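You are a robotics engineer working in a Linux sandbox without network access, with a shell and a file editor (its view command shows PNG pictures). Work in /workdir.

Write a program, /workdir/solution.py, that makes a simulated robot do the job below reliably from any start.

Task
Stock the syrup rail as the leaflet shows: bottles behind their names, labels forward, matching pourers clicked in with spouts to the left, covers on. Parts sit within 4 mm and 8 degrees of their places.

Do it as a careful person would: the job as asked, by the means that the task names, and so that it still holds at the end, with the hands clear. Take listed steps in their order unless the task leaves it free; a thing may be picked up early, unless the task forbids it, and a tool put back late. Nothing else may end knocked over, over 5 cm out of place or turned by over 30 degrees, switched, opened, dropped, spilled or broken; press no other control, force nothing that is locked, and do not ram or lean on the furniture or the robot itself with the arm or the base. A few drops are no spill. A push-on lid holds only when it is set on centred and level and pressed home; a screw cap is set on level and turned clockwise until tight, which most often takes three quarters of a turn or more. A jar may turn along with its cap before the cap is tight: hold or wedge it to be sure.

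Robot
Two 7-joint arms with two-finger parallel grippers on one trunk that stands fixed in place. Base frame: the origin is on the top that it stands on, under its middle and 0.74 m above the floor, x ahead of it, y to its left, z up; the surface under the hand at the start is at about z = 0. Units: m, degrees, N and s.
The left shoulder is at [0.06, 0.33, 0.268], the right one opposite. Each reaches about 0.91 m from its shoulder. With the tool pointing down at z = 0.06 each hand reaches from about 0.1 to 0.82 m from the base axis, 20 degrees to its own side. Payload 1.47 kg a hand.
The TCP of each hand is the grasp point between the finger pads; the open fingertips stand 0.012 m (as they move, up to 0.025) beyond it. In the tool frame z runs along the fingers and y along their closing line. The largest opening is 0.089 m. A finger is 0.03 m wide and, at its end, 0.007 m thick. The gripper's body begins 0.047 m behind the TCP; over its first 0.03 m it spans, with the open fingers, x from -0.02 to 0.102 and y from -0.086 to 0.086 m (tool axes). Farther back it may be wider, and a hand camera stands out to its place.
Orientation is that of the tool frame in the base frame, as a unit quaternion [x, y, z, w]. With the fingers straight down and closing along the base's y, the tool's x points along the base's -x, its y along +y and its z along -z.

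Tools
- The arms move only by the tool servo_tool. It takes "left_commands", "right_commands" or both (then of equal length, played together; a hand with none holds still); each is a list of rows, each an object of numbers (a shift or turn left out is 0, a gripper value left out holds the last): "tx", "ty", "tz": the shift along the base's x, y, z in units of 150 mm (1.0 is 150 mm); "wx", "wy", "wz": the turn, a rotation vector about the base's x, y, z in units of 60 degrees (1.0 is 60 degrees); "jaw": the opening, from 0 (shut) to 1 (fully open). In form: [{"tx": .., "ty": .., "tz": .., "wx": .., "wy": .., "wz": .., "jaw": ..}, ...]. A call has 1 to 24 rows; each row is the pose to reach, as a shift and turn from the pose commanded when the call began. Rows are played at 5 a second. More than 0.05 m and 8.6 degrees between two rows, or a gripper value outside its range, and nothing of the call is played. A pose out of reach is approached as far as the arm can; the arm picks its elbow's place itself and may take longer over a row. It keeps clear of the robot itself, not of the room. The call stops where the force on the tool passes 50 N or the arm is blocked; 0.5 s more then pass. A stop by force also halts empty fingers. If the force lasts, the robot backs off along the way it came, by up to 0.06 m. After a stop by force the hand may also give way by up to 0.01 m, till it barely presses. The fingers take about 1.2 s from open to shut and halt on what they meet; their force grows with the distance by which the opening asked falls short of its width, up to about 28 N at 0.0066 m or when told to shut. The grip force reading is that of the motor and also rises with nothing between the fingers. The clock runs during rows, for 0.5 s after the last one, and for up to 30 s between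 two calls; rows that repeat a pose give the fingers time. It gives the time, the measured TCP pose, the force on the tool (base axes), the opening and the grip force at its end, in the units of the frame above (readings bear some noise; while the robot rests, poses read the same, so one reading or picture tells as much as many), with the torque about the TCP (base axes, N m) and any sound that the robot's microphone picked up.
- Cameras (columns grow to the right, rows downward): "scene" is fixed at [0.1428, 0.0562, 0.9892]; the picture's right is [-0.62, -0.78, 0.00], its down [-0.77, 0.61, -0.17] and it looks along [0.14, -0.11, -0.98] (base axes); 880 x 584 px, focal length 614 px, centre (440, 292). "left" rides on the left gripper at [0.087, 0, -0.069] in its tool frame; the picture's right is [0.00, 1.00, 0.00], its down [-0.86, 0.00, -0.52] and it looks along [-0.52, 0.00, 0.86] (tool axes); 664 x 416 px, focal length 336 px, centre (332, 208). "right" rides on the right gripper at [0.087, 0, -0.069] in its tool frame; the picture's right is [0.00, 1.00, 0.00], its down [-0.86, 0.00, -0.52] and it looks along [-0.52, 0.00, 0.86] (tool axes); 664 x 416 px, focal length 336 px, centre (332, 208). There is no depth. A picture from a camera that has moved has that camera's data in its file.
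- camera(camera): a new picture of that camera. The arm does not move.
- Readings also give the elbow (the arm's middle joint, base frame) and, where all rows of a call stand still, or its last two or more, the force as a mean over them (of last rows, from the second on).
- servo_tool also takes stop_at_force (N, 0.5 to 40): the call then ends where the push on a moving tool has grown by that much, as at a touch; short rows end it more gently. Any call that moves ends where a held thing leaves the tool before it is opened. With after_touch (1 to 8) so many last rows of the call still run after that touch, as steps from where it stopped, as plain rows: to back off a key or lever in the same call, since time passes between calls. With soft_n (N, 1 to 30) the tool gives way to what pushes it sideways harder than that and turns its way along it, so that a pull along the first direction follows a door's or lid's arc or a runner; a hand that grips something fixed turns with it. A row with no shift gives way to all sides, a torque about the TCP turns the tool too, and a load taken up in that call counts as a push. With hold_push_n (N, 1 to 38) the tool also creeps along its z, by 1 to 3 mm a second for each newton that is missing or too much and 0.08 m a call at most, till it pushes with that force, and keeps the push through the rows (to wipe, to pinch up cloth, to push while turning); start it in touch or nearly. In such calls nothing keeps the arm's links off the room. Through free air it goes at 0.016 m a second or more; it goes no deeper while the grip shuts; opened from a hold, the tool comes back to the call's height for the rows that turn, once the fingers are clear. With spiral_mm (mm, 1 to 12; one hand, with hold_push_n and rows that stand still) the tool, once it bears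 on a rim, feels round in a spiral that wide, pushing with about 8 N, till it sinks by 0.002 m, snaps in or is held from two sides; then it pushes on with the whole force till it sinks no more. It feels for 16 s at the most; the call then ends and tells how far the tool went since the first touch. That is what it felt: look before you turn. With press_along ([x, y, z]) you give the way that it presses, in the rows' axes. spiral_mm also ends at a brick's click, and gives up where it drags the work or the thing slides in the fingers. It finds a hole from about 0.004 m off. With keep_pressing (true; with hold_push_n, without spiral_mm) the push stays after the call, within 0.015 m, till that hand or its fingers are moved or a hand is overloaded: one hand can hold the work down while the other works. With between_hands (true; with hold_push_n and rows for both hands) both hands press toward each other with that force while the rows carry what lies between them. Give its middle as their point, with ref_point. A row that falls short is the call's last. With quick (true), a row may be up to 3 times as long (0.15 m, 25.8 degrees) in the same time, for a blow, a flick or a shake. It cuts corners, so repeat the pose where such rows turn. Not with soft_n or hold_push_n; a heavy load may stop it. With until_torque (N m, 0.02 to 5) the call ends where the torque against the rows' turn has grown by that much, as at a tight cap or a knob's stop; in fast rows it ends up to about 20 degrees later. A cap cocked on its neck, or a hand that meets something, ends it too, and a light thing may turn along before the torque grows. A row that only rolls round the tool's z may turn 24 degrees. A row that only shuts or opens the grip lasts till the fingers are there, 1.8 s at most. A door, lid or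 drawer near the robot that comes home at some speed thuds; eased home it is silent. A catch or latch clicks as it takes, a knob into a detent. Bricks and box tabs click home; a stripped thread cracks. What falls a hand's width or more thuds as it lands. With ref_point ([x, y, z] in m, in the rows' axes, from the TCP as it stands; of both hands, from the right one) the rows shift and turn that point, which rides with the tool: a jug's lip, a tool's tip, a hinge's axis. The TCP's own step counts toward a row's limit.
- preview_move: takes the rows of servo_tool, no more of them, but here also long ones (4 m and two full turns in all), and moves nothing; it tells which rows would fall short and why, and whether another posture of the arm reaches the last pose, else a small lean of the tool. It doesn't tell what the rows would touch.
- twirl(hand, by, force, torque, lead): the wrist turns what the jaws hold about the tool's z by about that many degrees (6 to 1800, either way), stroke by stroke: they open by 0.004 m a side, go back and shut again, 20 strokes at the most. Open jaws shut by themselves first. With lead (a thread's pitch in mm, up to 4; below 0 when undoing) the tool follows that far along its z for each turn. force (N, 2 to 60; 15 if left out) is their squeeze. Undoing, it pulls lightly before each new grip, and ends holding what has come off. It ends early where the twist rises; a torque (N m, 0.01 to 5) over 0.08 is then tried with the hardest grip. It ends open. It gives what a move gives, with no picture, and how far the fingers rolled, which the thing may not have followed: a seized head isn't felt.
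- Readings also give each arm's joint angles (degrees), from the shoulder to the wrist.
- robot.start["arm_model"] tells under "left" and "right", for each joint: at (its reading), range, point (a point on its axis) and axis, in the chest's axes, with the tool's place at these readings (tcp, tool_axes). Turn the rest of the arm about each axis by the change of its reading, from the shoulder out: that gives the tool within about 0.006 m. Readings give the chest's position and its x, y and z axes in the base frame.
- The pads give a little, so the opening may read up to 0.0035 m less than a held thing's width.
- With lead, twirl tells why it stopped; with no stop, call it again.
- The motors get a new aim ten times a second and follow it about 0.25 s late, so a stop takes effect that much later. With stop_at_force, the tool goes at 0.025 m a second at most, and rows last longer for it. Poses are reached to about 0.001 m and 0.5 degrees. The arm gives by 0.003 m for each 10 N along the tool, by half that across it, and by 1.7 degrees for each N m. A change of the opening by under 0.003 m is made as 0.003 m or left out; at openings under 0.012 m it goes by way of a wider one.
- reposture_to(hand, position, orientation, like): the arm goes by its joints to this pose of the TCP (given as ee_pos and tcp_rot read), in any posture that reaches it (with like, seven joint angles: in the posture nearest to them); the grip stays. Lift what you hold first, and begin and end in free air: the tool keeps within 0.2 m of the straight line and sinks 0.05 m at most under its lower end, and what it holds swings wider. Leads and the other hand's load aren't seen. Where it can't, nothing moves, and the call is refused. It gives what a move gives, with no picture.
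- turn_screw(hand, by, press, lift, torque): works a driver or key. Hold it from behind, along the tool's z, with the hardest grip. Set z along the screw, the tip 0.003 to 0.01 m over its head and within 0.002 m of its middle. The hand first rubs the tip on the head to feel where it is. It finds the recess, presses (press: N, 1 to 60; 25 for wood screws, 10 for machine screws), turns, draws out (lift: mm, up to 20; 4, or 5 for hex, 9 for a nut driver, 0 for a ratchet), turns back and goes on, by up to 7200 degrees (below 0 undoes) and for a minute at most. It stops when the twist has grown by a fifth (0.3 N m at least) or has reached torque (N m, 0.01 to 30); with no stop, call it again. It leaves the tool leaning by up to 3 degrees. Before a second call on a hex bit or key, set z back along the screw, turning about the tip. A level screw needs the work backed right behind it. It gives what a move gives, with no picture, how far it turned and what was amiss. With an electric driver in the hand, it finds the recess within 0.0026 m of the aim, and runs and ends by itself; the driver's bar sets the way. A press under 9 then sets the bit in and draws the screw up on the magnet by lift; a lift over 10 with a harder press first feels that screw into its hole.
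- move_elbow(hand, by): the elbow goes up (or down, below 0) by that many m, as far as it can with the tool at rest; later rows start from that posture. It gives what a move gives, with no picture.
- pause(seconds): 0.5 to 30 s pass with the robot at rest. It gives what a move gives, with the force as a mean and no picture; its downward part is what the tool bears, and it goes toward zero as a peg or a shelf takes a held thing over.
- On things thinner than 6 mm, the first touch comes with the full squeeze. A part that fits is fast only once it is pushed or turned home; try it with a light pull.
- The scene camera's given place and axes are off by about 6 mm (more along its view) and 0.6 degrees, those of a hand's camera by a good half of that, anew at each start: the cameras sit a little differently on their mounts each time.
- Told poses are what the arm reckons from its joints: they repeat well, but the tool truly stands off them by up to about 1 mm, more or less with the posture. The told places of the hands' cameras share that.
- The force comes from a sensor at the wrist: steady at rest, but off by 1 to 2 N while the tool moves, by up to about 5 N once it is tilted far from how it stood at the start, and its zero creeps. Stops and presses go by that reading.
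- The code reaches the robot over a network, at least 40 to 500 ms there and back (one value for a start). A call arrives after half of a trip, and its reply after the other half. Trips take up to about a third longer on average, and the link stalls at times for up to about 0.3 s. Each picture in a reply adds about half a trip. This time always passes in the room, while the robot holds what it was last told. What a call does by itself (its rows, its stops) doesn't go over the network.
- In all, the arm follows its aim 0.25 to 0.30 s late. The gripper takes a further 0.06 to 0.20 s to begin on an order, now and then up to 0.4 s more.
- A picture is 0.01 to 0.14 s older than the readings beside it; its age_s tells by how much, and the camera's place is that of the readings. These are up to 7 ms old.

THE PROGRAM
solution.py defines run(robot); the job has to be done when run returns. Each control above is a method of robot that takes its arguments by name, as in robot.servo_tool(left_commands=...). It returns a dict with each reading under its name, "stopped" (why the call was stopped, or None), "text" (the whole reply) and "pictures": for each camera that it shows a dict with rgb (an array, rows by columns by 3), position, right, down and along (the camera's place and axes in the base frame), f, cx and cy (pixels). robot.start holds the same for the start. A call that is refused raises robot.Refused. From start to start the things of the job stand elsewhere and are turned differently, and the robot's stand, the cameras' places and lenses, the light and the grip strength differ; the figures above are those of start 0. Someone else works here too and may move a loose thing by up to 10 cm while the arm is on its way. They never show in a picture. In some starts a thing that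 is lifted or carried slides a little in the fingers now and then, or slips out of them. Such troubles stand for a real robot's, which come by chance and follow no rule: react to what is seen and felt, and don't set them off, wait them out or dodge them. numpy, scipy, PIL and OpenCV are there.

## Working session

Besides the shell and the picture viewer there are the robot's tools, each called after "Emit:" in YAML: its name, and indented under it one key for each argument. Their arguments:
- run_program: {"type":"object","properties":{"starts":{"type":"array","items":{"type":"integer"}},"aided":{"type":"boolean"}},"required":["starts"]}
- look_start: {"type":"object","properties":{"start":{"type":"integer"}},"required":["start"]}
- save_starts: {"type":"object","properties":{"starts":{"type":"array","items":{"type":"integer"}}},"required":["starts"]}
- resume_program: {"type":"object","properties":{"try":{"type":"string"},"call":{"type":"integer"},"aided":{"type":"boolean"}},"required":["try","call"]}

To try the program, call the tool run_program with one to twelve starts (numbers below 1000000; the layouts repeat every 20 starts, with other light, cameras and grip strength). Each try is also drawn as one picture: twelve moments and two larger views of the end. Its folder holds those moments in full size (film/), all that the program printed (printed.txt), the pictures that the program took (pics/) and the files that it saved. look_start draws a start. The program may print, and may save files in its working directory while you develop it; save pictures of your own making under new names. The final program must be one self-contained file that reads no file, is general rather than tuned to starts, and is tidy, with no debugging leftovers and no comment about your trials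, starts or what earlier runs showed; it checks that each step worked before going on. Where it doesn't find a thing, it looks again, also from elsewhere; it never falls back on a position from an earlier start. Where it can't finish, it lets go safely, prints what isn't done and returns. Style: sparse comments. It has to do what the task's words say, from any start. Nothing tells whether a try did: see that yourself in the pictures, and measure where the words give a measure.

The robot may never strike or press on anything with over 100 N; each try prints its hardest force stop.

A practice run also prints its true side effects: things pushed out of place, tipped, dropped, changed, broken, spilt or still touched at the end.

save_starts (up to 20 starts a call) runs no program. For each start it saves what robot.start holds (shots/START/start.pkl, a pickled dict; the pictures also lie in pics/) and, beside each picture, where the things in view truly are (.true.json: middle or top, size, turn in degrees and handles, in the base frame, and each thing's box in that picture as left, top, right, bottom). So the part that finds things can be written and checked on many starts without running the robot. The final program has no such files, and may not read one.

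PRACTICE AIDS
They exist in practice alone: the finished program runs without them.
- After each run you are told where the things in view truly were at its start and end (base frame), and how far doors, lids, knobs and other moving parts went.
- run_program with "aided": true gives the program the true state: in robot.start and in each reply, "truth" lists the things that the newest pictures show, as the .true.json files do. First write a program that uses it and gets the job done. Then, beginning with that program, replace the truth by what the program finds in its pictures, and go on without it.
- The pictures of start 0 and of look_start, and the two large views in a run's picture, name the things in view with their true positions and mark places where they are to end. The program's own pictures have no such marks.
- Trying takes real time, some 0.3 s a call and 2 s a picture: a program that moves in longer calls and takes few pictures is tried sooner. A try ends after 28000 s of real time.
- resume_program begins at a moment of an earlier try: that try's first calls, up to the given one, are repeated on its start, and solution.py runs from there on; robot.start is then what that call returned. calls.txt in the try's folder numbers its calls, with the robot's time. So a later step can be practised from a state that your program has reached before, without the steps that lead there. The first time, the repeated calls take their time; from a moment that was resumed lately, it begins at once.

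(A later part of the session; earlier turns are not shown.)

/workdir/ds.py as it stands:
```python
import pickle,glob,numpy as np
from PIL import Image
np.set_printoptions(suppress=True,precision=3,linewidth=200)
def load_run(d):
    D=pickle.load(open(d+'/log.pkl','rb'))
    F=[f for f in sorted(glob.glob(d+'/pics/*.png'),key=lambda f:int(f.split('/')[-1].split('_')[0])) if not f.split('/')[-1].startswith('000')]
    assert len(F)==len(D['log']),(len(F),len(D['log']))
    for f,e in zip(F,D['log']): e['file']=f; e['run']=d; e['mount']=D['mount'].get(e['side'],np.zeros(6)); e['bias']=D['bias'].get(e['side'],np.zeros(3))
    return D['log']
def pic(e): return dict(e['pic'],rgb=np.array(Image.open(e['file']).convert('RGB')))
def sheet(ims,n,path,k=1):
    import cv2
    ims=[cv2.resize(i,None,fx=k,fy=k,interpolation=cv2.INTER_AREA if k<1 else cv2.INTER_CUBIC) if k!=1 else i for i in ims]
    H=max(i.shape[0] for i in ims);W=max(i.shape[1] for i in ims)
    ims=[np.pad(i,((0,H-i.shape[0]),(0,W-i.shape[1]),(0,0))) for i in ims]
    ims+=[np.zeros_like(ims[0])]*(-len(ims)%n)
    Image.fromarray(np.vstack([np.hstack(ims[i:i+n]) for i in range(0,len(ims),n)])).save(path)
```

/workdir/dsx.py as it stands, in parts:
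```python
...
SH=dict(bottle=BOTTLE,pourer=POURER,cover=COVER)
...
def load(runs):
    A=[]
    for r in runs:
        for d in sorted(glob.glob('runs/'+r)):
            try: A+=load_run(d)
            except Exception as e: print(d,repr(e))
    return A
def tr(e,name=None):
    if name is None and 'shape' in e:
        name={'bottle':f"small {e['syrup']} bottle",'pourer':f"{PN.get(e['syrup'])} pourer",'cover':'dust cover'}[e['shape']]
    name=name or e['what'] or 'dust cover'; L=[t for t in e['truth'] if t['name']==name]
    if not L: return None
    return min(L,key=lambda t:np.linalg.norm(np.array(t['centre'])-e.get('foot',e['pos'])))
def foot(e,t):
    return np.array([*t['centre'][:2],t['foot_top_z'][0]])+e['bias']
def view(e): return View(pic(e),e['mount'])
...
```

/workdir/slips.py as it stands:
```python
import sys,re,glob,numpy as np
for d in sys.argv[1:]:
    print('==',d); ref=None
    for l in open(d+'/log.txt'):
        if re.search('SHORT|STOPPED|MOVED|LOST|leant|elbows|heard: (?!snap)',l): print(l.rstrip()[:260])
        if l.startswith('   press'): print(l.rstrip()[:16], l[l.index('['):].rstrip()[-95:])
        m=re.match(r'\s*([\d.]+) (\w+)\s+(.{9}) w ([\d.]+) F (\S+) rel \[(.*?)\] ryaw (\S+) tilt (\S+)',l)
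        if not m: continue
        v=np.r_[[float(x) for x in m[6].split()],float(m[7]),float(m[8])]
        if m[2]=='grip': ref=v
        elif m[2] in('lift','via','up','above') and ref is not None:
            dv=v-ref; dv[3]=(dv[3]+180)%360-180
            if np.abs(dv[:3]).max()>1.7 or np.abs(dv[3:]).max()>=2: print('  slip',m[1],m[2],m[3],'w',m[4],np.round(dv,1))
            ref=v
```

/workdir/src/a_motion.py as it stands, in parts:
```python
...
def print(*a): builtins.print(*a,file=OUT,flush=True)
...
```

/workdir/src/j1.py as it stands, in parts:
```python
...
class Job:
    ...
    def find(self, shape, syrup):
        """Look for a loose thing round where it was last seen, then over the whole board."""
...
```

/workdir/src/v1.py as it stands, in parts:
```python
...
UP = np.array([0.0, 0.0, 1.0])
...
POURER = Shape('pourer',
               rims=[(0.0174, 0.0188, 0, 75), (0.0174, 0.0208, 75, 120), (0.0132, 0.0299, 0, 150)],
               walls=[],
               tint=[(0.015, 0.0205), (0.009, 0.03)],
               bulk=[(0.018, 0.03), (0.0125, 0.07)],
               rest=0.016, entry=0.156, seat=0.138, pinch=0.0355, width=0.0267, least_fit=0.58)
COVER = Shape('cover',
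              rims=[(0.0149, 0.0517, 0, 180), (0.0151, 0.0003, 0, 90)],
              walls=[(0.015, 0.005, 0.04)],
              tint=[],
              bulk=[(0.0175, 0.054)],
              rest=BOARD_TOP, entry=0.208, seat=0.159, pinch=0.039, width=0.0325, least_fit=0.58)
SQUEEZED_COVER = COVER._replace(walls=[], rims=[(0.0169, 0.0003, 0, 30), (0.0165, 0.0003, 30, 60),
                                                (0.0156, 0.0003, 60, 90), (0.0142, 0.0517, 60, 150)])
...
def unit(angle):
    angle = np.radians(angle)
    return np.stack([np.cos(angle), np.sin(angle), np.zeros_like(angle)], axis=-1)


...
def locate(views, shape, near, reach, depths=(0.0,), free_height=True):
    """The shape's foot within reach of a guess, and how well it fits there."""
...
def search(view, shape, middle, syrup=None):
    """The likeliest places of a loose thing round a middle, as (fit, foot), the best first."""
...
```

View /workdir/runs/016_start101/film.png

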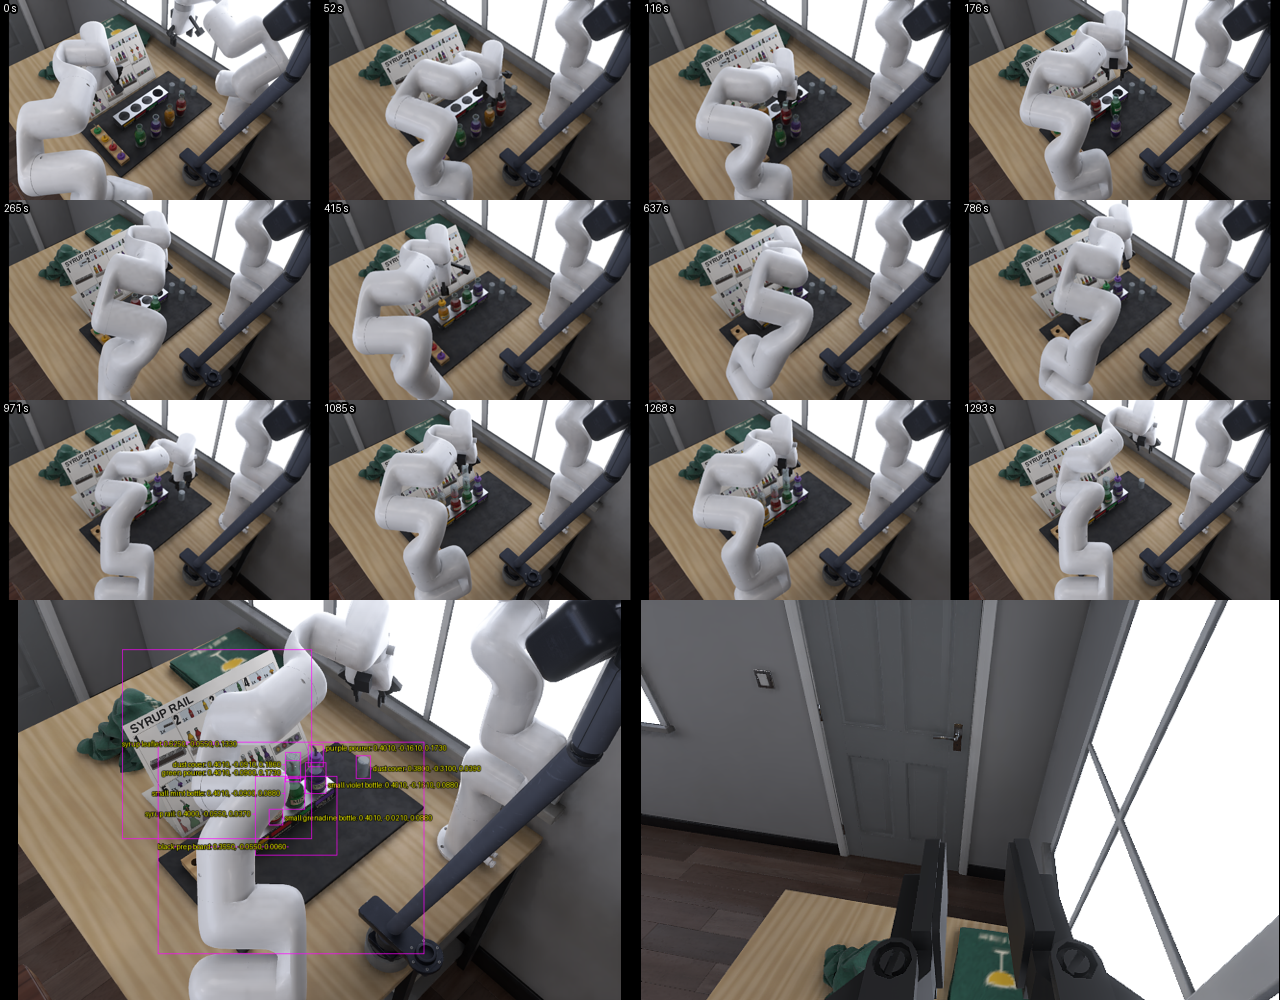

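```bash
cd /workdir && sed -n 1,4p runs/016_start101/log.txt | cut -c1-200; sed -n 38,92p runs/016_start101/log.txt | cut -c1-200; echo; sed -n 155,180p runs/016_start105/log.txt | cut -c1-200; grep -h route runs/016*/log.txt | grep -v 0.23 | cut -c1-150
```

```text
rail [ 0.397 -0.058  0.062] -0.06383053073619087 0.914739564457007
calib [-2.398  0.528 -1.18 ] [ 0.425  0.012 -0.17 ] bias [-0.13  -0.074  0.   ] turn 0.07 [0.91, 0.92, 0.85, 0.96] 35.9
  survey ['honey 0.72 e1', 'grenadine 0.73 e0', 'mint 0.63 e1', 'violet 0.66 e1']
  survey ['honey 0.80 e1', 'grenadine 0.83 e1', 'mint 0.86 e1', 'violet 0.79 e1']
== bottle mint 137.7
  survey ['mint 0.79 e1', 'violet 0.86 e1']
    observe  #20 c86 h-97 l0 fit 0.73 [261.671  71.187  11.044] err [ 0.8  1.3 -1. ] tilt 0
    observe  #21 c89 h-119 l0 fit 0.77 [261.734  70.994  11.406] err [ 0.9  1.1 -0.6] tilt 0
    label by -15.9 true -15.0 err -0.9
    choose [  0.262   0.071   0.177 -43.588   0.      0.   ] wish -44 room 32 []
    around   #22 c93 h-44 l0 fit 0.74 [260.992  71.818  11.404] err [ 0.1  1.9 -0.6] tilt 0
    choose [  0.4    -0.09    0.204 -59.518   0.      0.   ] wish -60 room 27 []
    route [array([0.311, 0.04 ]), array([ 0.341, -0.09 ]), array([ 0.4 , -0.09])] 0.077
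      ! 99 servo_tool ['stopped in row 8 (left hand): the held thing left the tool; the commanded pose is now the measured one']
SETBACK stopped in row 8 (left hand): the held thing left the tool; the commanded pose is now the measured one width 0.0 [  0.341  -0.09    0.205 -47.541   0.059   0.151]
    SHOT 100 [([0.337, -0.09, 0.08], -83.0, 0)]
    SHOT 104 [([0.337, -0.09, 0.08], -83.0, 0)]
    observe  #25 c107 h-125 l0 fit 0.32 [409.635 -79.754  13.028] err [72.8 10.3  1. ] tilt 0
  survey ['violet 0.85 e1']
  survey ['mint 0.93 e2', 'violet 0.78 e2']
    observe  #28 c116 h-2 l0 fit 0.79 [336.247 -88.874  10.362] err [-0.6  1.2 -1.6] tilt 0
    observe  #29 c119 h-135 l0 fit 0.55 [337.093 -88.994  11.391] err [ 0.2  1.1 -0.6] tilt 0
    label by -10.9 true -7.0 err -3.9
    choose [  0.337  -0.089   0.177 -48.307   0.      0.   ] wish -48 room 28 []
    around   #30 c123 h-48 l0 fit 0.66 [337.193 -88.434  10.466] err [ 0.3  1.6 -1.5] tilt 0
    choose [  0.4    -0.09    0.204 -59.237   0.      0.   ] wish -59 room 27 []
    route [array([ 0.325, -0.09 ])] 0.027
    held     #31 c131 h-59 l0 fit 0.33 [396.083 -83.778  77.4  ] err [-5.8  7.3 15.4] tilt 1
    slide est [-7.627 -0.625 -0.   ] true [  1.603   0.616 -15.4  ] tilt 1
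    target [0.264 1.25 ] 0.73 shift [ 4.095 -5.047]
    down True 57.1 -2.0 0.026
    held     #32 c134 h-59 l0 fit 0.35 [398.655 -87.757  77.101] err [-6.2  8.3 15.1] tilt 0
    slide est [-9.257 -0.928  0.001] true [  1.074   0.112 -15.1  ] tilt 0
    target [0.459 1.134] 0.7 shift [ 1.717 -1.183]
    down True 56.8 -2.1 0.026
    held     #33 c137 h-59 l0 fit 0.35 [400.611 -89.091  76.801] err [-5.3  8.  14.8] tilt 0
    slide est [-9.163 -1.05   0.001] true [  0.388  -0.641 -14.8  ] tilt 0
    target [0.65  1.179] 0.72 shift [-0.048  0.195]
    down True 56.9 -2.1 0.026
      ! 140 servo_tool ['the left tool went since the first touch: [0.0007, -0.0004, -0.0012]']
SETBACK the bottle did not go into its place width 0.026 [  0.407  -0.097   0.204 -59.49    0.      0.   ]
    SHOT 143 [([0.407, -0.095, 0.131], -95.0, 0)]
    route [array([ 0.337, -0.089])] 0.077
    SHOT 152 [([0.337, -0.087, 0.08], -84.0, 0)]
  survey ['mint 0.76 e0', 'violet 0.73 e1']
    observe  #37 c158 h-102 l0 fit 0.77 [337.235 -85.559  10.12 ] err [ 0.4  1.5 -1.9] tilt 0
    observe  #38 c161 h-127 l0 fit 0.65 [337.305 -86.198  10.876] err [ 0.4  0.9 -1.1] tilt 0
    label by -7.9 true -6.0 err -1.9
    choose [  0.337  -0.086   0.177 -49.708   0.      0.   ] wish -50 room 26 []
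    around   #39 c165 h-50 l0 fit 0.68 [336.784 -84.82   10.343] err [-0.1  2.3 -1.7] tilt 0
    choose [  0.4    -0.09    0.204 -57.638   0.      0.   ] wish -58 room 26 []
    route [array([ 0.325, -0.09 ])] 0.027
    held     #40 c173 h-58 l0 fit 0.61 [399.027 -88.624  76.129] err [ 0.2  1.5 -1.9] tilt 0
    slide est [-1.922  0.476 -0.771] true [-0.781 -0.433  1.1  ] tilt 0
    target [0.543 1.223] 0.71 shift [ 1.429 -0.227]
    down True -2.3 -1.8 0.026
    observe  #41 c180 h-125 l0 fit 0.59 [401.927 -89.582  17.854] err [ 1.1  1.5 -2.1] tilt 0
    observe  #42 c183 h-200 l0 fit 0.56 [400.759 -90.92   19.352] err [-0.1  0.2 -0.6] tilt 0
    label by 1.1 true 2.0 err -0.9

  survey ['violet 0.89 e0']
    observe  #70 c344 h-98 l0 fit 0.90 [208.108 129.412  15.94 ] err [-0.5 -0.6 -0.1] tilt 0
    observe  #71 c347 h-14 l0 fit 0.92 [208.292 130.191  14.226] err [-0.3  0.2 -1.8] tilt 0
    spout by -128.8 true -130.0 err 1.2
    choose [0.208 0.13  0.114 6.771 0.    0.   ] wish 7 room 84 []
    around   #72 c351 h7 l0 fit 0.86 [207.959 130.627  14.227] err [-0.6  0.6 -1.8] tilt 0
    choose [   0.349   -0.211    0.218 -122.03     0.       0.   ] wish -122 room 27 []
    route [array([ 0.349, -0.211])] 0.23450000000000001
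SETBACK the pourer slipped out of the fingers width 0.008 [ 0.349 -0.211  0.27  -1.652  0.     0.   ]
    SHOT 357 [([0.349, -0.213, 0.249], 35.0, 13)]
    SHOT 367 [([0.2, -0.106, 0.047], -34.0, 0)]
  survey []
  survey ['violet 0.92 e3']
    observe  #79 c376 h-3 l0 fit 0.96 [ 200.834 -106.044   12.26 ] err [ 0.3 -0.1  0.3] tilt 0
    observe  #80 c379 h-112 l0 fit 0.95 [ 200.131 -106.123   10.626] err [-0.4 -0.2 -1.4] tilt 0
    spout by -55.1 true -56.0 err 0.9
    choose [  0.2    -0.106   0.111 -39.441   0.      0.   ] wish -39 room 38 []
    around   #81 c383 h-39 l0 fit 0.91 [ 200.57  -106.133   10.628] err [-0.  -0.2 -1.4] tilt 0
    choose [  0.349  -0.211   0.218 -94.587   0.      0.   ] wish -95 room 40 []
    route [array([ 0.349, -0.211])] 0.23450000000000001
    held     #82 c391 h-95 l0 fit 0.55 [ 349.043 -210.625  183.201] err [ 0.5 -0.7 -0.8] tilt 0
    slide est [0.63  0.393 0.001] true [ 0.007 -0.124  0.8  ] tilt 0
    target [ 0.407 -0.578] 0.68 shift [ 0.756 -0.589]
    down True 0.0 0.8 0.0268
    observe  #83 c398 h-125 l0 fit 0.90 [ 349.2   -212.044  139.842] err [-1.4 -1.1  0.8] tilt 0
    observe  #84 c401 h-205 l0 fit 0.83 [ 350.217 -210.845  137.377] err [-0.4  0.1 -1.6] tilt 0
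    route [array([ 0.337, -0.044]), array([0.4 , 0.05])] 0.077
    route [array([ 0.325, -0.02 ])] 0.027
    route [array([0.311, 0.04 ]), array([ 0.341, -0.09 ]), array([ 0.4 , -0.09])] 0.077
    route [array([ 0.326, -0.16 ])] 0.027
    route [array([ 0.347, -0.033]), array([0.4 , 0.05])] 0.077
    route [array([ 0.325, -0.02 ])] 0.027
    route [array([0.311, 0.04 ]), array([ 0.341, -0.09 ]), array([ 0.4 , -0.09])] 0.077
    route [array([ 0.325, -0.09 ])] 0.027
    route [array([ 0.337, -0.089])] 0.077
    route [array([ 0.325, -0.09 ])] 0.027
    route [array([ 0.325, -0.16 ])] 0.027
    route [array([ 0.35, -0.  ])] 0.077
    route [array([ 0.35, -0.  ])] 0.077
    route [array([ 0.275, -0.07 ])] 0.027
    route [array([ 0.26 , -0.018]), array([ 0.29 , -0.128]), array([ 0.35, -0.14])] 0.077
    route [array([ 0.275, -0.21 ])] 0.027
    route [array([ 0.297, -0.083]), array([0.35, 0.  ])] 0.077
    route [array([ 0.276, -0.07 ])] 0.027
    route [array([ 0.261, -0.01 ]), array([ 0.291, -0.14 ]), array([ 0.351, -0.14 ])] 0.077
    route [array([ 0.276, -0.21 ])] 0.027
    route [array([ 0.296, -0.082]), array([0.349, 0.001])] 0.077
    route [array([ 0.274, -0.069])] 0.027
    route [array([ 0.26 , -0.009]), array([ 0.29 , -0.139]), array([ 0.349, -0.139])] 0.077
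    route [array([ 0.261, -0.01 ]), array([ 0.281, -0.13 ]), array([ 0.349, -0.139])] 0.077
    route [array([ 0.274, -0.209])] 0.027
    route [array([ 0.296, -0.084]), array([ 0.35 , -0.001])] 0.077
    route [array([ 0.275, -0.071])] 0.027
    route [array([ 0.25, -0.  ]), array([ 0.3 , -0.13]), array([ 0.35 , -0.141])] 0.077
    route [array([ 0.275, -0.211])] 0.027
```

```bash
cd /workdir && cat > sl.py <<'E'
import sys,re,glob
for d in sorted(sum([glob.glob('runs/'+a) for a in sys.argv[1:]],[])):
    o=[];cur=''
    for l in open(d+'/log.txt'):
        if l.startswith('=='): cur=l.split()[1][0]+l.split()[2][0]
        m=re.search(r'slide est \[(.*?)\] true \[(.*?)\] tilt (\d+)',l)
        if m:
            t=[float(x) for x in m[2].split()]
            if abs(t[0])>2 or abs(t[2])>2.2 or int(m[3])>1: o.append(f'{cur}({t[0]:.1f},{t[2]:.1f},{m[3]})')
        if 'SETBACK' in l: o.append(cur+':'+('OUT' if 'left the tool' in l else l[8:l.find('width')].strip()))
    print(d[5:],' '.join(o))
E
python3 sl.py '014*' '015*' '016*'; python3 slips.py runs/008* runs/009* runs/011* | grep -v press | cut -c1-150
```

```text
014_start3 ph:the pourer is not where it was expected ph:the pourer did not go into its place pg:the pourer did not go into its place pm:the pourer did not go into its place pm:the pourer did not go into its place pm:the pourer did not go into its place pm:the pourer did not go into its place
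014_start8 ph:the pourer did not go into its place ph:the pourer did not go into its place ph:the pourer did not go into its place ph:the pourer did not go into its place
015_start3 ch:the cover does not sit in its place ch:the cover did not go into its place ch:the cover did not go into its place ch:the cover did not go into its place
015_start4 pm:the pourer slipped out of the fingers ch:the cover does not sit in its place ch:the cover did not go into its place ch:the cover did not go into its place ch:the cover did not go into its place
015_start8 ph(0.7,-2.7,0) pm(-1.1,-5.6,0) ch:the cover does not sit in its place ch:the cover did not go into its place ch:the cover did not go into its place ch(0.5,-2.6,0) ch(1.0,-2.9,0) ch(0.4,-2.4,0) ch:the cover did not go into its place
015_start9 bh:OUT ch:the cover does not sit in its place ch:the cover did not go into its place ch:the cover did not go into its place ch:the cover did not go into its place
016_start100 ch:the cover is not where it was expected
016_start101 bm:OUT bm(1.6,-15.4,1) bm(1.1,-15.1,0) bm(0.4,-14.8,0) bm:the bottle did not go into its place cm:the cover does not sit in its place cm:the cover did not go into its place cm:the cover did not go into its place cm:the cover did not go into its place
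016_start102 bh:OUT cg(0.2,-4.0,0) cm(0.5,-3.2,0)
016_start105 ph(-0.9,-3.9,0) pv:the pourer slipped out of the fingers
016_start106 bm:OUT ch(0.3,-3.8,0)
016_start107 
== runs/008_start3Traceback (most recent call last):
  File "/workdir/slips.py", line 4, in <module>
    for l in open(d+'/log.txt'):
             ~~~~^^^^^^^^^^^^^^
FileNotFoundError: [Errno 2] No such file or directory: 'runs/008_start3/log.txt'
```

```bash
cd /workdir && cat > mv.py <<'E'
import sys,glob,pickle,numpy as np
np.set_printoptions(suppress=True,precision=3,linewidth=200)
for d in sorted(sum([glob.glob('runs/'+a) for a in sys.argv[1:]],[])):
    try: L=pickle.load(open(d+'/log.pkl','rb'))['log']
    except Exception: continue
    last={}; covers=[]; touched=set()
    for i,e in enumerate(L):
        for t in e['truth']:
            c=np.array(t['centre']); n=t['name']
            if n=='dust cover':
                if c[2]<0.06:
                    if all(np.linalg.norm(c-p)>0.006 for p in covers):
                        covers.append(c)
                        if len(covers)>4: print(d[5:],i,e['tag'] ,e.get('shape'),'new cover place',c,'hand',None if e.get('pos') is None else e['pos'],np.array(covers[:4])[:,:2].ravel())
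                continue
            if n in last and np.linalg.norm(c-last[n][0])>0.006 and abs(c[2]-last[n][0][2])<0.006:
                print(d[5:],last[n][1],i,e['tag'],e.get('shape'),e.get('syrup'),'|',n,last[n][0],c,'yaw',last[n][2],t['yaw'],'hand',e.get('pos'))
            last[n]=(c,i,t['yaw'])
E
python3 mv.py '00[89]*' '01*'
```

```text
008_start3 9 10 b_held None None | small honey bottle [ 0.203 -0.147  0.147] [0.35  0.    0.147] yaw -50.0 -46.0 hand [0.35  0.    0.218]
008_start3 17 18 b_held None None | small grenadine bottle [ 0.195 -0.232  0.147] [ 0.35  -0.07   0.147] yaw -139.0 -90.0 hand [ 0.351 -0.07   0.217]
008_start3 25 26 b_held None None | small mint bottle [0.2   0.04  0.147] [ 0.35  -0.14   0.147] yaw 14.0 -90.0 hand [ 0.351 -0.14   0.218]
008_start3 33 34 b_held None None | small violet bottle [ 0.201 -0.063  0.147] [ 0.35  -0.21   0.147] yaw -140.0 -90.0 hand [ 0.351 -0.209  0.218]
008_start3 76 c_held None new cover place [ 0.259 -0.365  0.059] hand [ 0.259 -0.364  0.083] [ 0.26  -0.365  0.272 -0.301  0.33  -0.365  0.327 -0.293]
008_start3 83 c_held None new cover place [ 0.33  -0.365  0.059] hand [ 0.33  -0.364  0.083] [ 0.26  -0.365  0.272 -0.301  0.33  -0.365  0.327 -0.293]
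008_start3 90 c_held None new cover place [ 0.272 -0.302  0.059] hand [ 0.272 -0.302  0.084] [ 0.26  -0.365  0.272 -0.301  0.33  -0.365  0.327 -0.293]
008_start3 97 c_held None new cover place [ 0.327 -0.293  0.058] hand [ 0.326 -0.293  0.083] [ 0.26  -0.365  0.272 -0.301  0.33  -0.365  0.327 -0.293]
008_start8 9 10 b_held None None | small honey bottle [ 0.203 -0.147  0.147] [0.35  0.    0.147] yaw -50.0 -30.0 hand [0.35  0.    0.218]
008_start8 17 18 b_held None None | small grenadine bottle [ 0.192 -0.235  0.147] [ 0.349 -0.07   0.147] yaw 142.0 -90.0 hand [ 0.35  -0.07   0.218]
008_start8 25 26 b_held None None | small mint bottle [0.211 0.02  0.147] [ 0.35  -0.14   0.147] yaw -75.0 -90.0 hand [ 0.35  -0.139  0.218]
008_start8 33 34 b_held None None | small violet bottle [ 0.201 -0.063  0.148] [ 0.349 -0.209  0.147] yaw -140.0 -90.0 hand [ 0.349 -0.21   0.218]
008_start8 76 c_held None new cover place [ 0.259 -0.364  0.059] hand [ 0.26  -0.364  0.083] [ 0.26  -0.365  0.272 -0.301  0.33  -0.365  0.356 -0.305]
008_start8 83 c_held None new cover place [ 0.33  -0.364  0.059] hand [ 0.329 -0.365  0.083] [ 0.26  -0.365  0.272 -0.301  0.33  -0.365  0.356 -0.305]
008_start8 90 c_held None new cover place [ 0.356 -0.305  0.059] hand [ 0.356 -0.305  0.083] [ 0.26  -0.365  0.272 -0.301  0.33  -0.365  0.356 -0.305]
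009_start1 9 10 b_held None None | small honey bottle [ 0.253 -0.097  0.147] [0.401 0.05  0.147] yaw -50.0 -90.0 hand [0.401 0.048 0.218]
009_start1 17 18 b_held None None | small grenadine bottle [ 0.261 -0.18   0.147] [ 0.4   -0.021  0.147] yaw -115.0 -90.0 hand [ 0.4   -0.022  0.218]
009_start1 25 26 b_held None None | small mint bottle [0.261 0.07  0.148] [ 0.401 -0.09   0.147] yaw -75.0 -90.0 hand [ 0.4   -0.091  0.218]
009_start1 33 34 b_held None None | small violet bottle [ 0.251 -0.013  0.147] [ 0.401 -0.16   0.146] yaw -140.0 -90.0 hand [ 0.4   -0.161  0.217]
009_start1 76 c_held None new cover place [ 0.303 -0.321  0.059] hand [ 0.303 -0.32   0.083] [ 0.303 -0.321  0.322 -0.251  0.38  -0.315  0.392 -0.251]
009_start1 83 c_held None new cover place [ 0.381 -0.315  0.059] hand [ 0.381 -0.315  0.083] [ 0.303 -0.321  0.322 -0.251  0.38  -0.315  0.392 -0.251]
009_start1 97 c_held None new cover place [ 0.393 -0.251  0.059] hand [ 0.393 -0.251  0.083] [ 0.303 -0.321  0.322 -0.251  0.38  -0.315  0.392 -0.251]
009_start2 9 10 b_held None None | small honey bottle [ 0.217 -0.159  0.147] [0.35  0.    0.147] yaw -123.0 -145.0 hand [0.35  0.    0.219]
009_start2 17 18 b_held None None | small grenadine bottle [ 0.224 -0.234  0.147] [ 0.35  -0.07   0.147] yaw -99.0 -90.0 hand [ 0.35  -0.069  0.218]
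009_start2 25 26 b_held None None | small mint bottle [0.231 0.024 0.147] [ 0.349 -0.139  0.147] yaw 43.0 -90.0 hand [ 0.349 -0.139  0.218]
009_start2 33 34 b_held None None | small violet bottle [ 0.2   -0.063  0.147] [ 0.35  -0.211  0.147] yaw -140.0 -91.0 hand [ 0.349 -0.211  0.218]
009_start2 76 c_held None new cover place [ 0.322 -0.382  0.059] hand [ 0.323 -0.382  0.084] [ 0.259 -0.381  0.272 -0.301  0.322 -0.382  0.342 -0.301]
009_start2 83 c_held None new cover place [ 0.259 -0.381  0.059] hand [ 0.259 -0.381  0.083] [ 0.259 -0.381  0.272 -0.301  0.322 -0.382  0.342 -0.301]
009_start2 90 c_held None new cover place [ 0.272 -0.302  0.059] hand [ 0.272 -0.301  0.083] [ 0.259 -0.381  0.272 -0.301  0.322 -0.382  0.342 -0.301]
009_start2 97 c_held None new cover place [ 0.342 -0.301  0.059] hand [ 0.343 -0.301  0.083] [ 0.259 -0.381  0.272 -0.301  0.322 -0.382  0.342 -0.301]
009_start8 9 10 b_held None None | small honey bottle [ 0.204 -0.147  0.147] [0.351 0.    0.147] yaw -50.0 -90.0 hand [0.351 0.    0.218]
011_start11 9 10 b_held None None | small honey bottle [ 0.203 -0.147  0.147] [0.351 0.    0.147] yaw -50.0 -90.0 hand [ 0.35  -0.001  0.218]
011_start20 9 10 b_held None None | small honey bottle [ 0.253 -0.097  0.148] [0.4   0.05  0.147] yaw -50.0 -90.0 hand [0.4   0.051 0.218]
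011_start20 17 18 b_held None None | small grenadine bottle [ 0.261 -0.18   0.147] [ 0.401 -0.02   0.147] yaw -115.0 -90.0 hand [ 0.4   -0.019  0.218]
011_start20 25 26 b_held None None | small mint bottle [0.26  0.07  0.148] [ 0.4   -0.09   0.147] yaw -75.0 -90.0 hand [ 0.4   -0.089  0.218]
011_start20 33 34 b_held None None | small violet bottle [ 0.252 -0.013  0.147] [ 0.4   -0.159  0.146] yaw -140.0 -90.0 hand [ 0.4   -0.159  0.218]
011_start25 9 10 b_held None None | small honey bottle [ 0.203 -0.146  0.148] [0.35  0.    0.147] yaw -50.0 -90.0 hand [0.351 0.001 0.218]
011_start28 9 10 b_held None None | small honey bottle [ 0.203 -0.147  0.147] [0.349 0.    0.147] yaw -50.0 -90.0 hand [0.35  0.001 0.218]
011_start28 17 18 b_held None None | small grenadine bottle [ 0.192 -0.234  0.147] [ 0.351 -0.068  0.147] yaw 142.0 -90.0 hand [ 0.35  -0.068  0.218]
011_start28 25 26 b_held None None | small mint bottle [0.211 0.02  0.147] [ 0.35  -0.14   0.147] yaw -75.0 -90.0 hand [ 0.351 -0.139  0.218]
011_start28 33 34 b_held None None | small violet bottle [ 0.201 -0.062  0.148] [ 0.35  -0.209  0.146] yaw -140.0 -95.0 hand [ 0.351 -0.209  0.217]
011_start43 9 10 b_held None None | small honey bottle [ 0.204 -0.147  0.147] [0.351 0.    0.147] yaw -50.0 -90.0 hand [0.351 0.    0.218]
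011_start43 17 18 b_held None None | small grenadine bottle [ 0.194 -0.231  0.147] [ 0.351 -0.07   0.147] yaw -139.0 -90.0 hand [ 0.35  -0.07   0.218]
011_start43 25 26 b_held None None | small mint bottle [0.2   0.04  0.147] [ 0.35  -0.139  0.147] yaw 14.0 -90.0 hand [ 0.35  -0.14   0.218]
011_start43 33 34 b_held None None | small violet bottle [ 0.201 -0.063  0.147] [ 0.351 -0.209  0.146] yaw -140.0 -90.0 hand [ 0.349 -0.209  0.217]
011_start9 9 10 b_held None None | small honey bottle [ 0.203 -0.146  0.147] [0.35  0.    0.147] yaw -50.0 -90.0 hand [0.35  0.    0.218]
011_start9 17 18 b_held None None | small grenadine bottle [ 0.221 -0.233  0.148] [ 0.35  -0.07   0.147] yaw -177.0 -90.0 hand [ 0.35  -0.07   0.218]
011_start9 25 26 b_held None None | small mint bottle [0.211 0.02  0.148] [ 0.35  -0.14   0.147] yaw -75.0 -90.0 hand [ 0.35  -0.14   0.217]
011_start9 33 34 b_held None None | small violet bottle [ 0.201 -0.062  0.147] [ 0.35  -0.21   0.147] yaw -140.0 -90.0 hand [ 0.35  -0.209  0.217]
014_start3 87 88 held pourer mint | green pourer [ 0.35  -0.14   0.218] [ 0.356 -0.144  0.217] yaw -109.0 -110.0 hand [ 0.356 -0.143  0.218]
014_start3 103 104 held pourer mint | green pourer [ 0.35  -0.14   0.218] [ 0.355 -0.144  0.217] yaw -110.0 -110.0 hand [ 0.356 -0.144  0.218]
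014_start8 36 37 held pourer honey | yellow pourer [ 0.35  -0.001  0.218] [ 0.351 -0.007  0.219] yaw -90.0 -90.0 hand [ 0.351 -0.006  0.218]
014_start8 38 39  None None | yellow pourer [ 0.351 -0.007  0.22 ] [ 0.345 -0.011  0.22 ] yaw -90.0 -90.0 hand [ 0.345 -0.011  0.219]
014_start8 46 47  None None | yellow pourer [ 0.349 -0.005  0.219] [ 0.347 -0.011  0.219] yaw -89.0 -89.0 hand [ 0.347 -0.01   0.218]
014_start8 62 63  None None | yellow pourer [ 0.346 -0.005  0.218] [0.354 0.    0.22 ] yaw -89.0 -90.0 hand [0.354 0.    0.219]
015_start9 7 8  None None | small honey bottle [ 0.203 -0.147  0.08 ] [ 0.286 -0.093  0.08 ] yaw -50.0 -30.0 hand [ 0.296 -0.083  0.204]
015_start9 125  None new cover place [ 0.266 -0.302  0.039] hand [ 0.265 -0.302  0.27 ] [ 0.26  -0.365  0.272 -0.301  0.33  -0.365  0.342 -0.301]
016_start100 88 observe cover new cover place [ 0.451 -0.258  0.039] hand [ 0.392 -0.25   0.105] [ 0.31  -0.315  0.322 -0.251  0.369 -0.332  0.392 -0.251]
016_start101 21 22  None None | small mint bottle [0.261 0.07  0.08 ] [ 0.337 -0.09   0.08 ] yaw -75.0 -83.0 hand [ 0.341 -0.09   0.205]
016_start102 7 8  None None | small honey bottle [ 0.217 -0.158  0.08 ] [ 0.257 -0.111  0.08 ] yaw -123.0 -108.0 hand [ 0.292 -0.069  0.205]
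```

```bash
cd /workdir && cat > t.py <<'E'
from dsx import *
A=load(['016_start105'])
ims=[]
for i,e in enumerate(A[72:78]):
    t=[t for t in e['truth'] if t['name']=='purple pourer']
    print(i+72,e['side'],e['tag'],e['pose'],t and (t[0]['centre'],t[0]['tilt'],t[0]['yaw']))
ims=[pic(A[74])['rgb']]
B=load(['016_start101'])
ims.append(pic(B[30])['rgb'])
ims.append(pic(B[124])['rgb'])
ims.append(pic(B[123])['rgb'])
sheet(ims,2,'v/a.png')
E
python3 t.py
```

```text
72 scene  [ 0.349 -0.211  0.27  -1.652  0.     0.   ] ([0.349, -0.213, 0.249], 13, 35.0)
73 scene  [  0.211  -0.105   0.12  -70.909   0.      0.   ] ([0.208, -0.105, 0.098], 13, -35.0)
74 left  [  0.211  -0.105   0.12  -70.909   0.      0.   ] ([0.208, -0.105, 0.098], 13, -35.0)
75 scene  [  0.211  -0.105   0.27  -70.622   0.      0.   ] ([0.2, -0.106, 0.047], 0, -34.0)
76 left survey [  0.204   0.101   0.31  -98.418   0.      0.   ] ([0.2, -0.106, 0.047], 0, -34.0)
77 left survey [ 0.238  0.128  0.31  -3.418  0.     0.   ] ([0.2, -0.106, 0.047], 0, -34.0)
```

View /workdir/v/a.png

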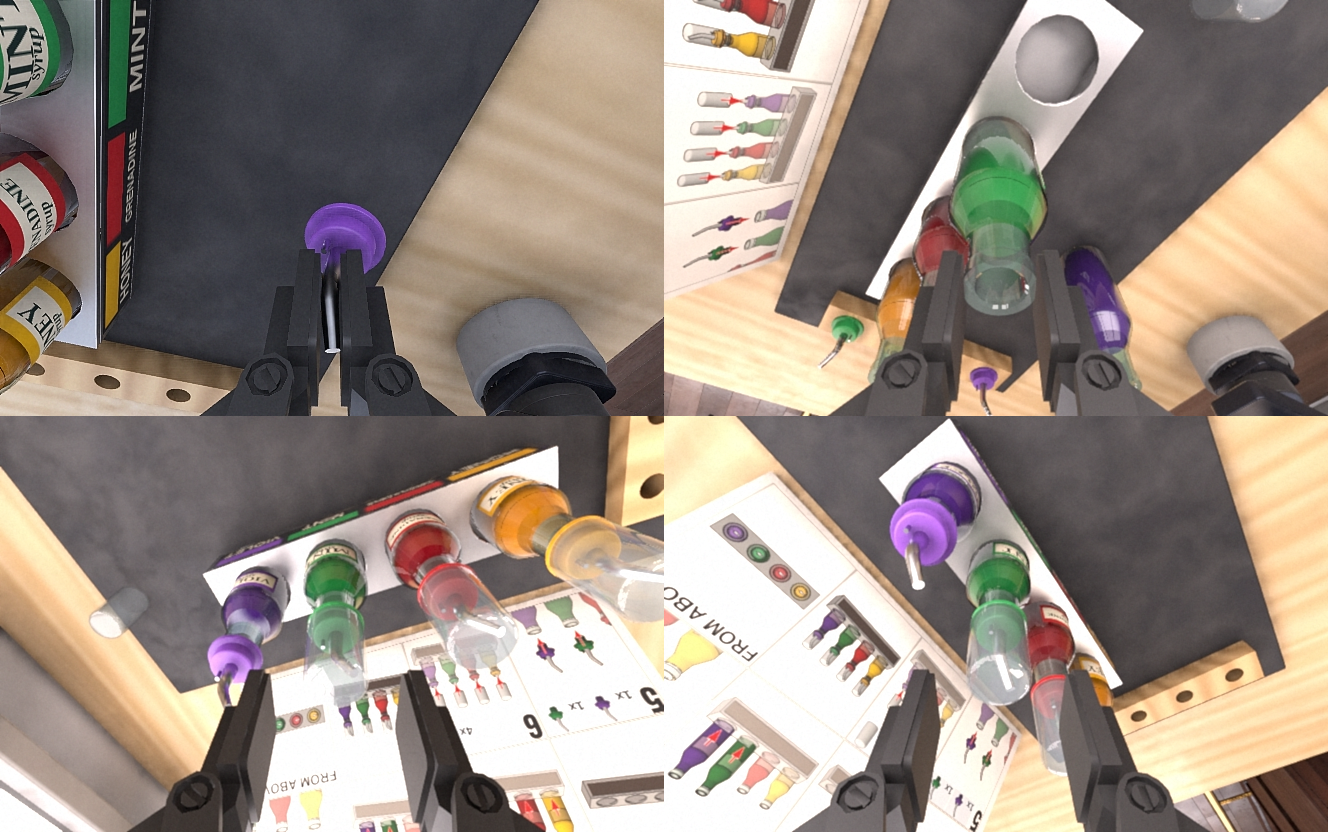

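```bash
cd /workdir && cat > t.py <<'E'
from dsx import *
A=load(['015*','016*'])
r=[t for e in A for t in e['truth'] if t['name'] in('black prep board','pourer block')][:2]; print(r)
import collections
R=collections.defaultdict(list)
for e in A:
    if e['tag']=='held':
        t=tr(e); 
        if not t: continue
        v=view(e); S=SH[e['shape']]; M=SQUEEZED_COVER if S is COVER else S
        nom=e['pos']-S.pinch*UP
        f,fit=locate([v],M,nom,0.003,np.arange(-0.024,0.004,0.003),free_height=False)
        side=unit(e['pose'][3]); ray=f+0.7*S.pinch*UP-v.position
        off=(f-e['pos'])@side
        g=f-ray*(off-np.clip(off,-0.001,0.001))/(ray@side)
        Ax=np.array([side,unit(e['pose'][3]+90),UP])
        T=foot(e,t)
        R[e['shape']].append(np.r_[Ax@(g-T)*1e3,fit])
        if np.abs(Ax@(g-T))[:2].max()>0.0019 or abs(g-T)[2]>0.003 or (T-nom)[2]<-0.004: print(e['run'][5:],e['shape'],'raw',Ax@(f-nom)*1e3,'est',Ax@(g-nom)*1e3,'true',Ax@(T-nom)*1e3,round(fit,2))
for k,r in R.items(): r=np.array(r); print(k,len(r),r.mean(0),r.std(0),r.min(0),r.max(0))
e=load(['016_start105'])[74]; v=view(e); t=tr(e,'purple pourer')
f,fit=locate([v],POURER,e['pos']-POURER.pinch*UP,0.012,np.arange(-0.036,-0.008,0.006),free_height=False)
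Ax=np.array([unit(e['pose'][3]),unit(e['pose'][3]+90),UP]); print(Ax@(f-e['pos'])*1e3,fit,Ax@(np.array(t['centre'])+e['bias']-e['pos'])*1e3)
E
python3 t.py
```

```text
[{'name': 'black prep board', 'centre': [0.305, -0.105, 0.006], 'size': [0.58, 0.32, 0.012], 'yaw': -90.0, 'tilt': 0, 'foot_top_z': [0.0, 0.012]}, {'name': 'pourer block', 'centre': [0.295, 0.13, 0.023], 'size': [0.044, 0.23, 0.022], 'yaw': -90.0, 'tilt': 0, 'foot_top_z': [0.012, 0.034]}]
015_start3 bottle raw [-2.382  0.061 -2.999] est [-1.     0.095 -1.103] true [ 0.964 -0.239 -0.6  ] 0.62
015_start3 bottle raw [-2.42  -0.091 -3.   ] est [-1.    -0.066 -1.049] true [ 0.971 -0.761 -0.7  ] 0.68
015_start3 cover raw [  2.174  -0.436 -18.   ] est [  1.     -0.477 -19.544] true [ 0.632  0.5   -0.6  ] 0.49
015_start3 cover raw [-3.21  -0.161 -2.998] est [-1.    -0.096 -0.634] true [ 0.949 -0.047 -1.   ] 0.47
015_start3 cover raw [-1.021 -0.151 -2.999] est [-1.    -0.151 -2.975] true [ 0.984  0.285 -1.2  ] 0.51
015_start4 pourer raw [-2.714  0.499 -3.   ] est [-1.     0.541 -1.085] true [ 1.107  0.649 -1.1  ] 0.58
015_start8 bottle raw [-3.181  0.722 -2.998] est [-1.     0.713  0.053] true [ 1.338 -0.325 -0.5  ] 0.72
015_start8 bottle raw [-2.938  0.191 -2.997] est [-1.     0.167 -0.291] true [ 0.98  0.09 -0.8 ] 0.71
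015_start8 pourer raw [-2.069  0.628 -5.999] est [-1.     0.623 -4.796] true [-1.093  0.713 -5.6  ] 0.46
015_start8 cover raw [  0.946  -0.734 -21.   ] est [  0.946  -0.734 -21.   ] true [ 0.689  0.109 -1.3  ] 0.47
015_start8 cover raw [  0.855  -0.288 -20.999] est [  0.855  -0.288 -20.999] true [ 0.092  0.224 -1.   ] 0.49
015_start8 cover raw [  0.412   0.016 -24.   ] est [  0.412   0.016 -24.   ] true [ 0.807  0.128 -0.6  ] 0.5
015_start8 cover raw [-1.496  0.413 -2.999] est [-1.     0.408 -2.441] true [ 1.438  0.513 -0.7  ] 0.49
015_start8 cover raw [  4.692  -0.503 -24.   ] est [  1.     -0.519 -29.443] true [ 0.448  0.634 -2.4  ] 0.48
015_start9 pourer raw [-4.694 -1.459 -6.   ] est [-1.    -1.562 -1.989] true [ 1.683 -0.693  0.2  ] 0.61
015_start9 pourer raw [-2.519 -1.05  -3.   ] est [-1.    -1.108 -1.363] true [ 1.419  0.195 -0.1  ] 0.54
016_start100 pourer raw [-2.431  1.158 -3.   ] est [-1.     1.156 -1.409] true [ 1.316  0.35  -0.7  ] 0.54
016_start101 bottle raw [ -1.568   0.417 -18.001] est [ -1.      0.427 -17.109] true [  1.603   0.616 -15.4  ] 0.68
016_start101 bottle raw [ -2.009   0.689 -18.   ] est [ -1.      0.704 -16.419] true [  1.074   0.112 -15.1  ] 0.73
016_start101 bottle raw [ -1.87    0.643 -17.997] est [ -1.      0.657 -16.635] true [  0.388  -0.641 -14.8  ] 0.75
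016_start101 bottle raw [-3.084  0.918 -2.998] est [-1.     0.956 -0.131] true [ 0.867 -1.149  1.3  ] 0.65
016_start101 pourer raw [-1.451  0.972 -2.998] est [-1.     0.98  -2.506] true [-0.117 -0.591  1.1  ] 0.52
016_start102 bottle raw [-1.939  0.499 -2.997] est [-1.     0.473 -1.719] true [ 0.927 -0.09   0.3  ] 0.5
016_start102 cover raw [-0.263 -0.059 -5.998] est [-0.263 -0.059 -5.998] true [ 0.231 -0.053 -4.   ] 0.68
016_start105 pourer raw [-3.015 -0.105 -3.   ] est [-1.    -0.112 -0.932] true [ 1.086 -0.204  1.4  ] 0.55
bottle 43 [-0.742  0.347 -0.213  0.643] [0.857 0.626 0.898 0.061] [-2.603 -1.308 -2.019  0.505] [1.166 2.104 2.408 0.768]
pourer 40 [-0.69   0.259 -0.56   0.552] [0.979 0.696 1.181 0.041] [-2.683 -1.302 -3.605  0.463] [0.782 1.571 1.999 0.635]
cover 72 [-0.084 -0.07  -1.553  0.615] [0.843 0.459 5.659 0.111] [ -2.438  -1.153 -27.043   0.453] [1.706 1.    1.56  0.827]
[  2.391  -5.586 -53.5  ] 0.6143808585200076 [  0.154  -2.193 -21.3  ]
```

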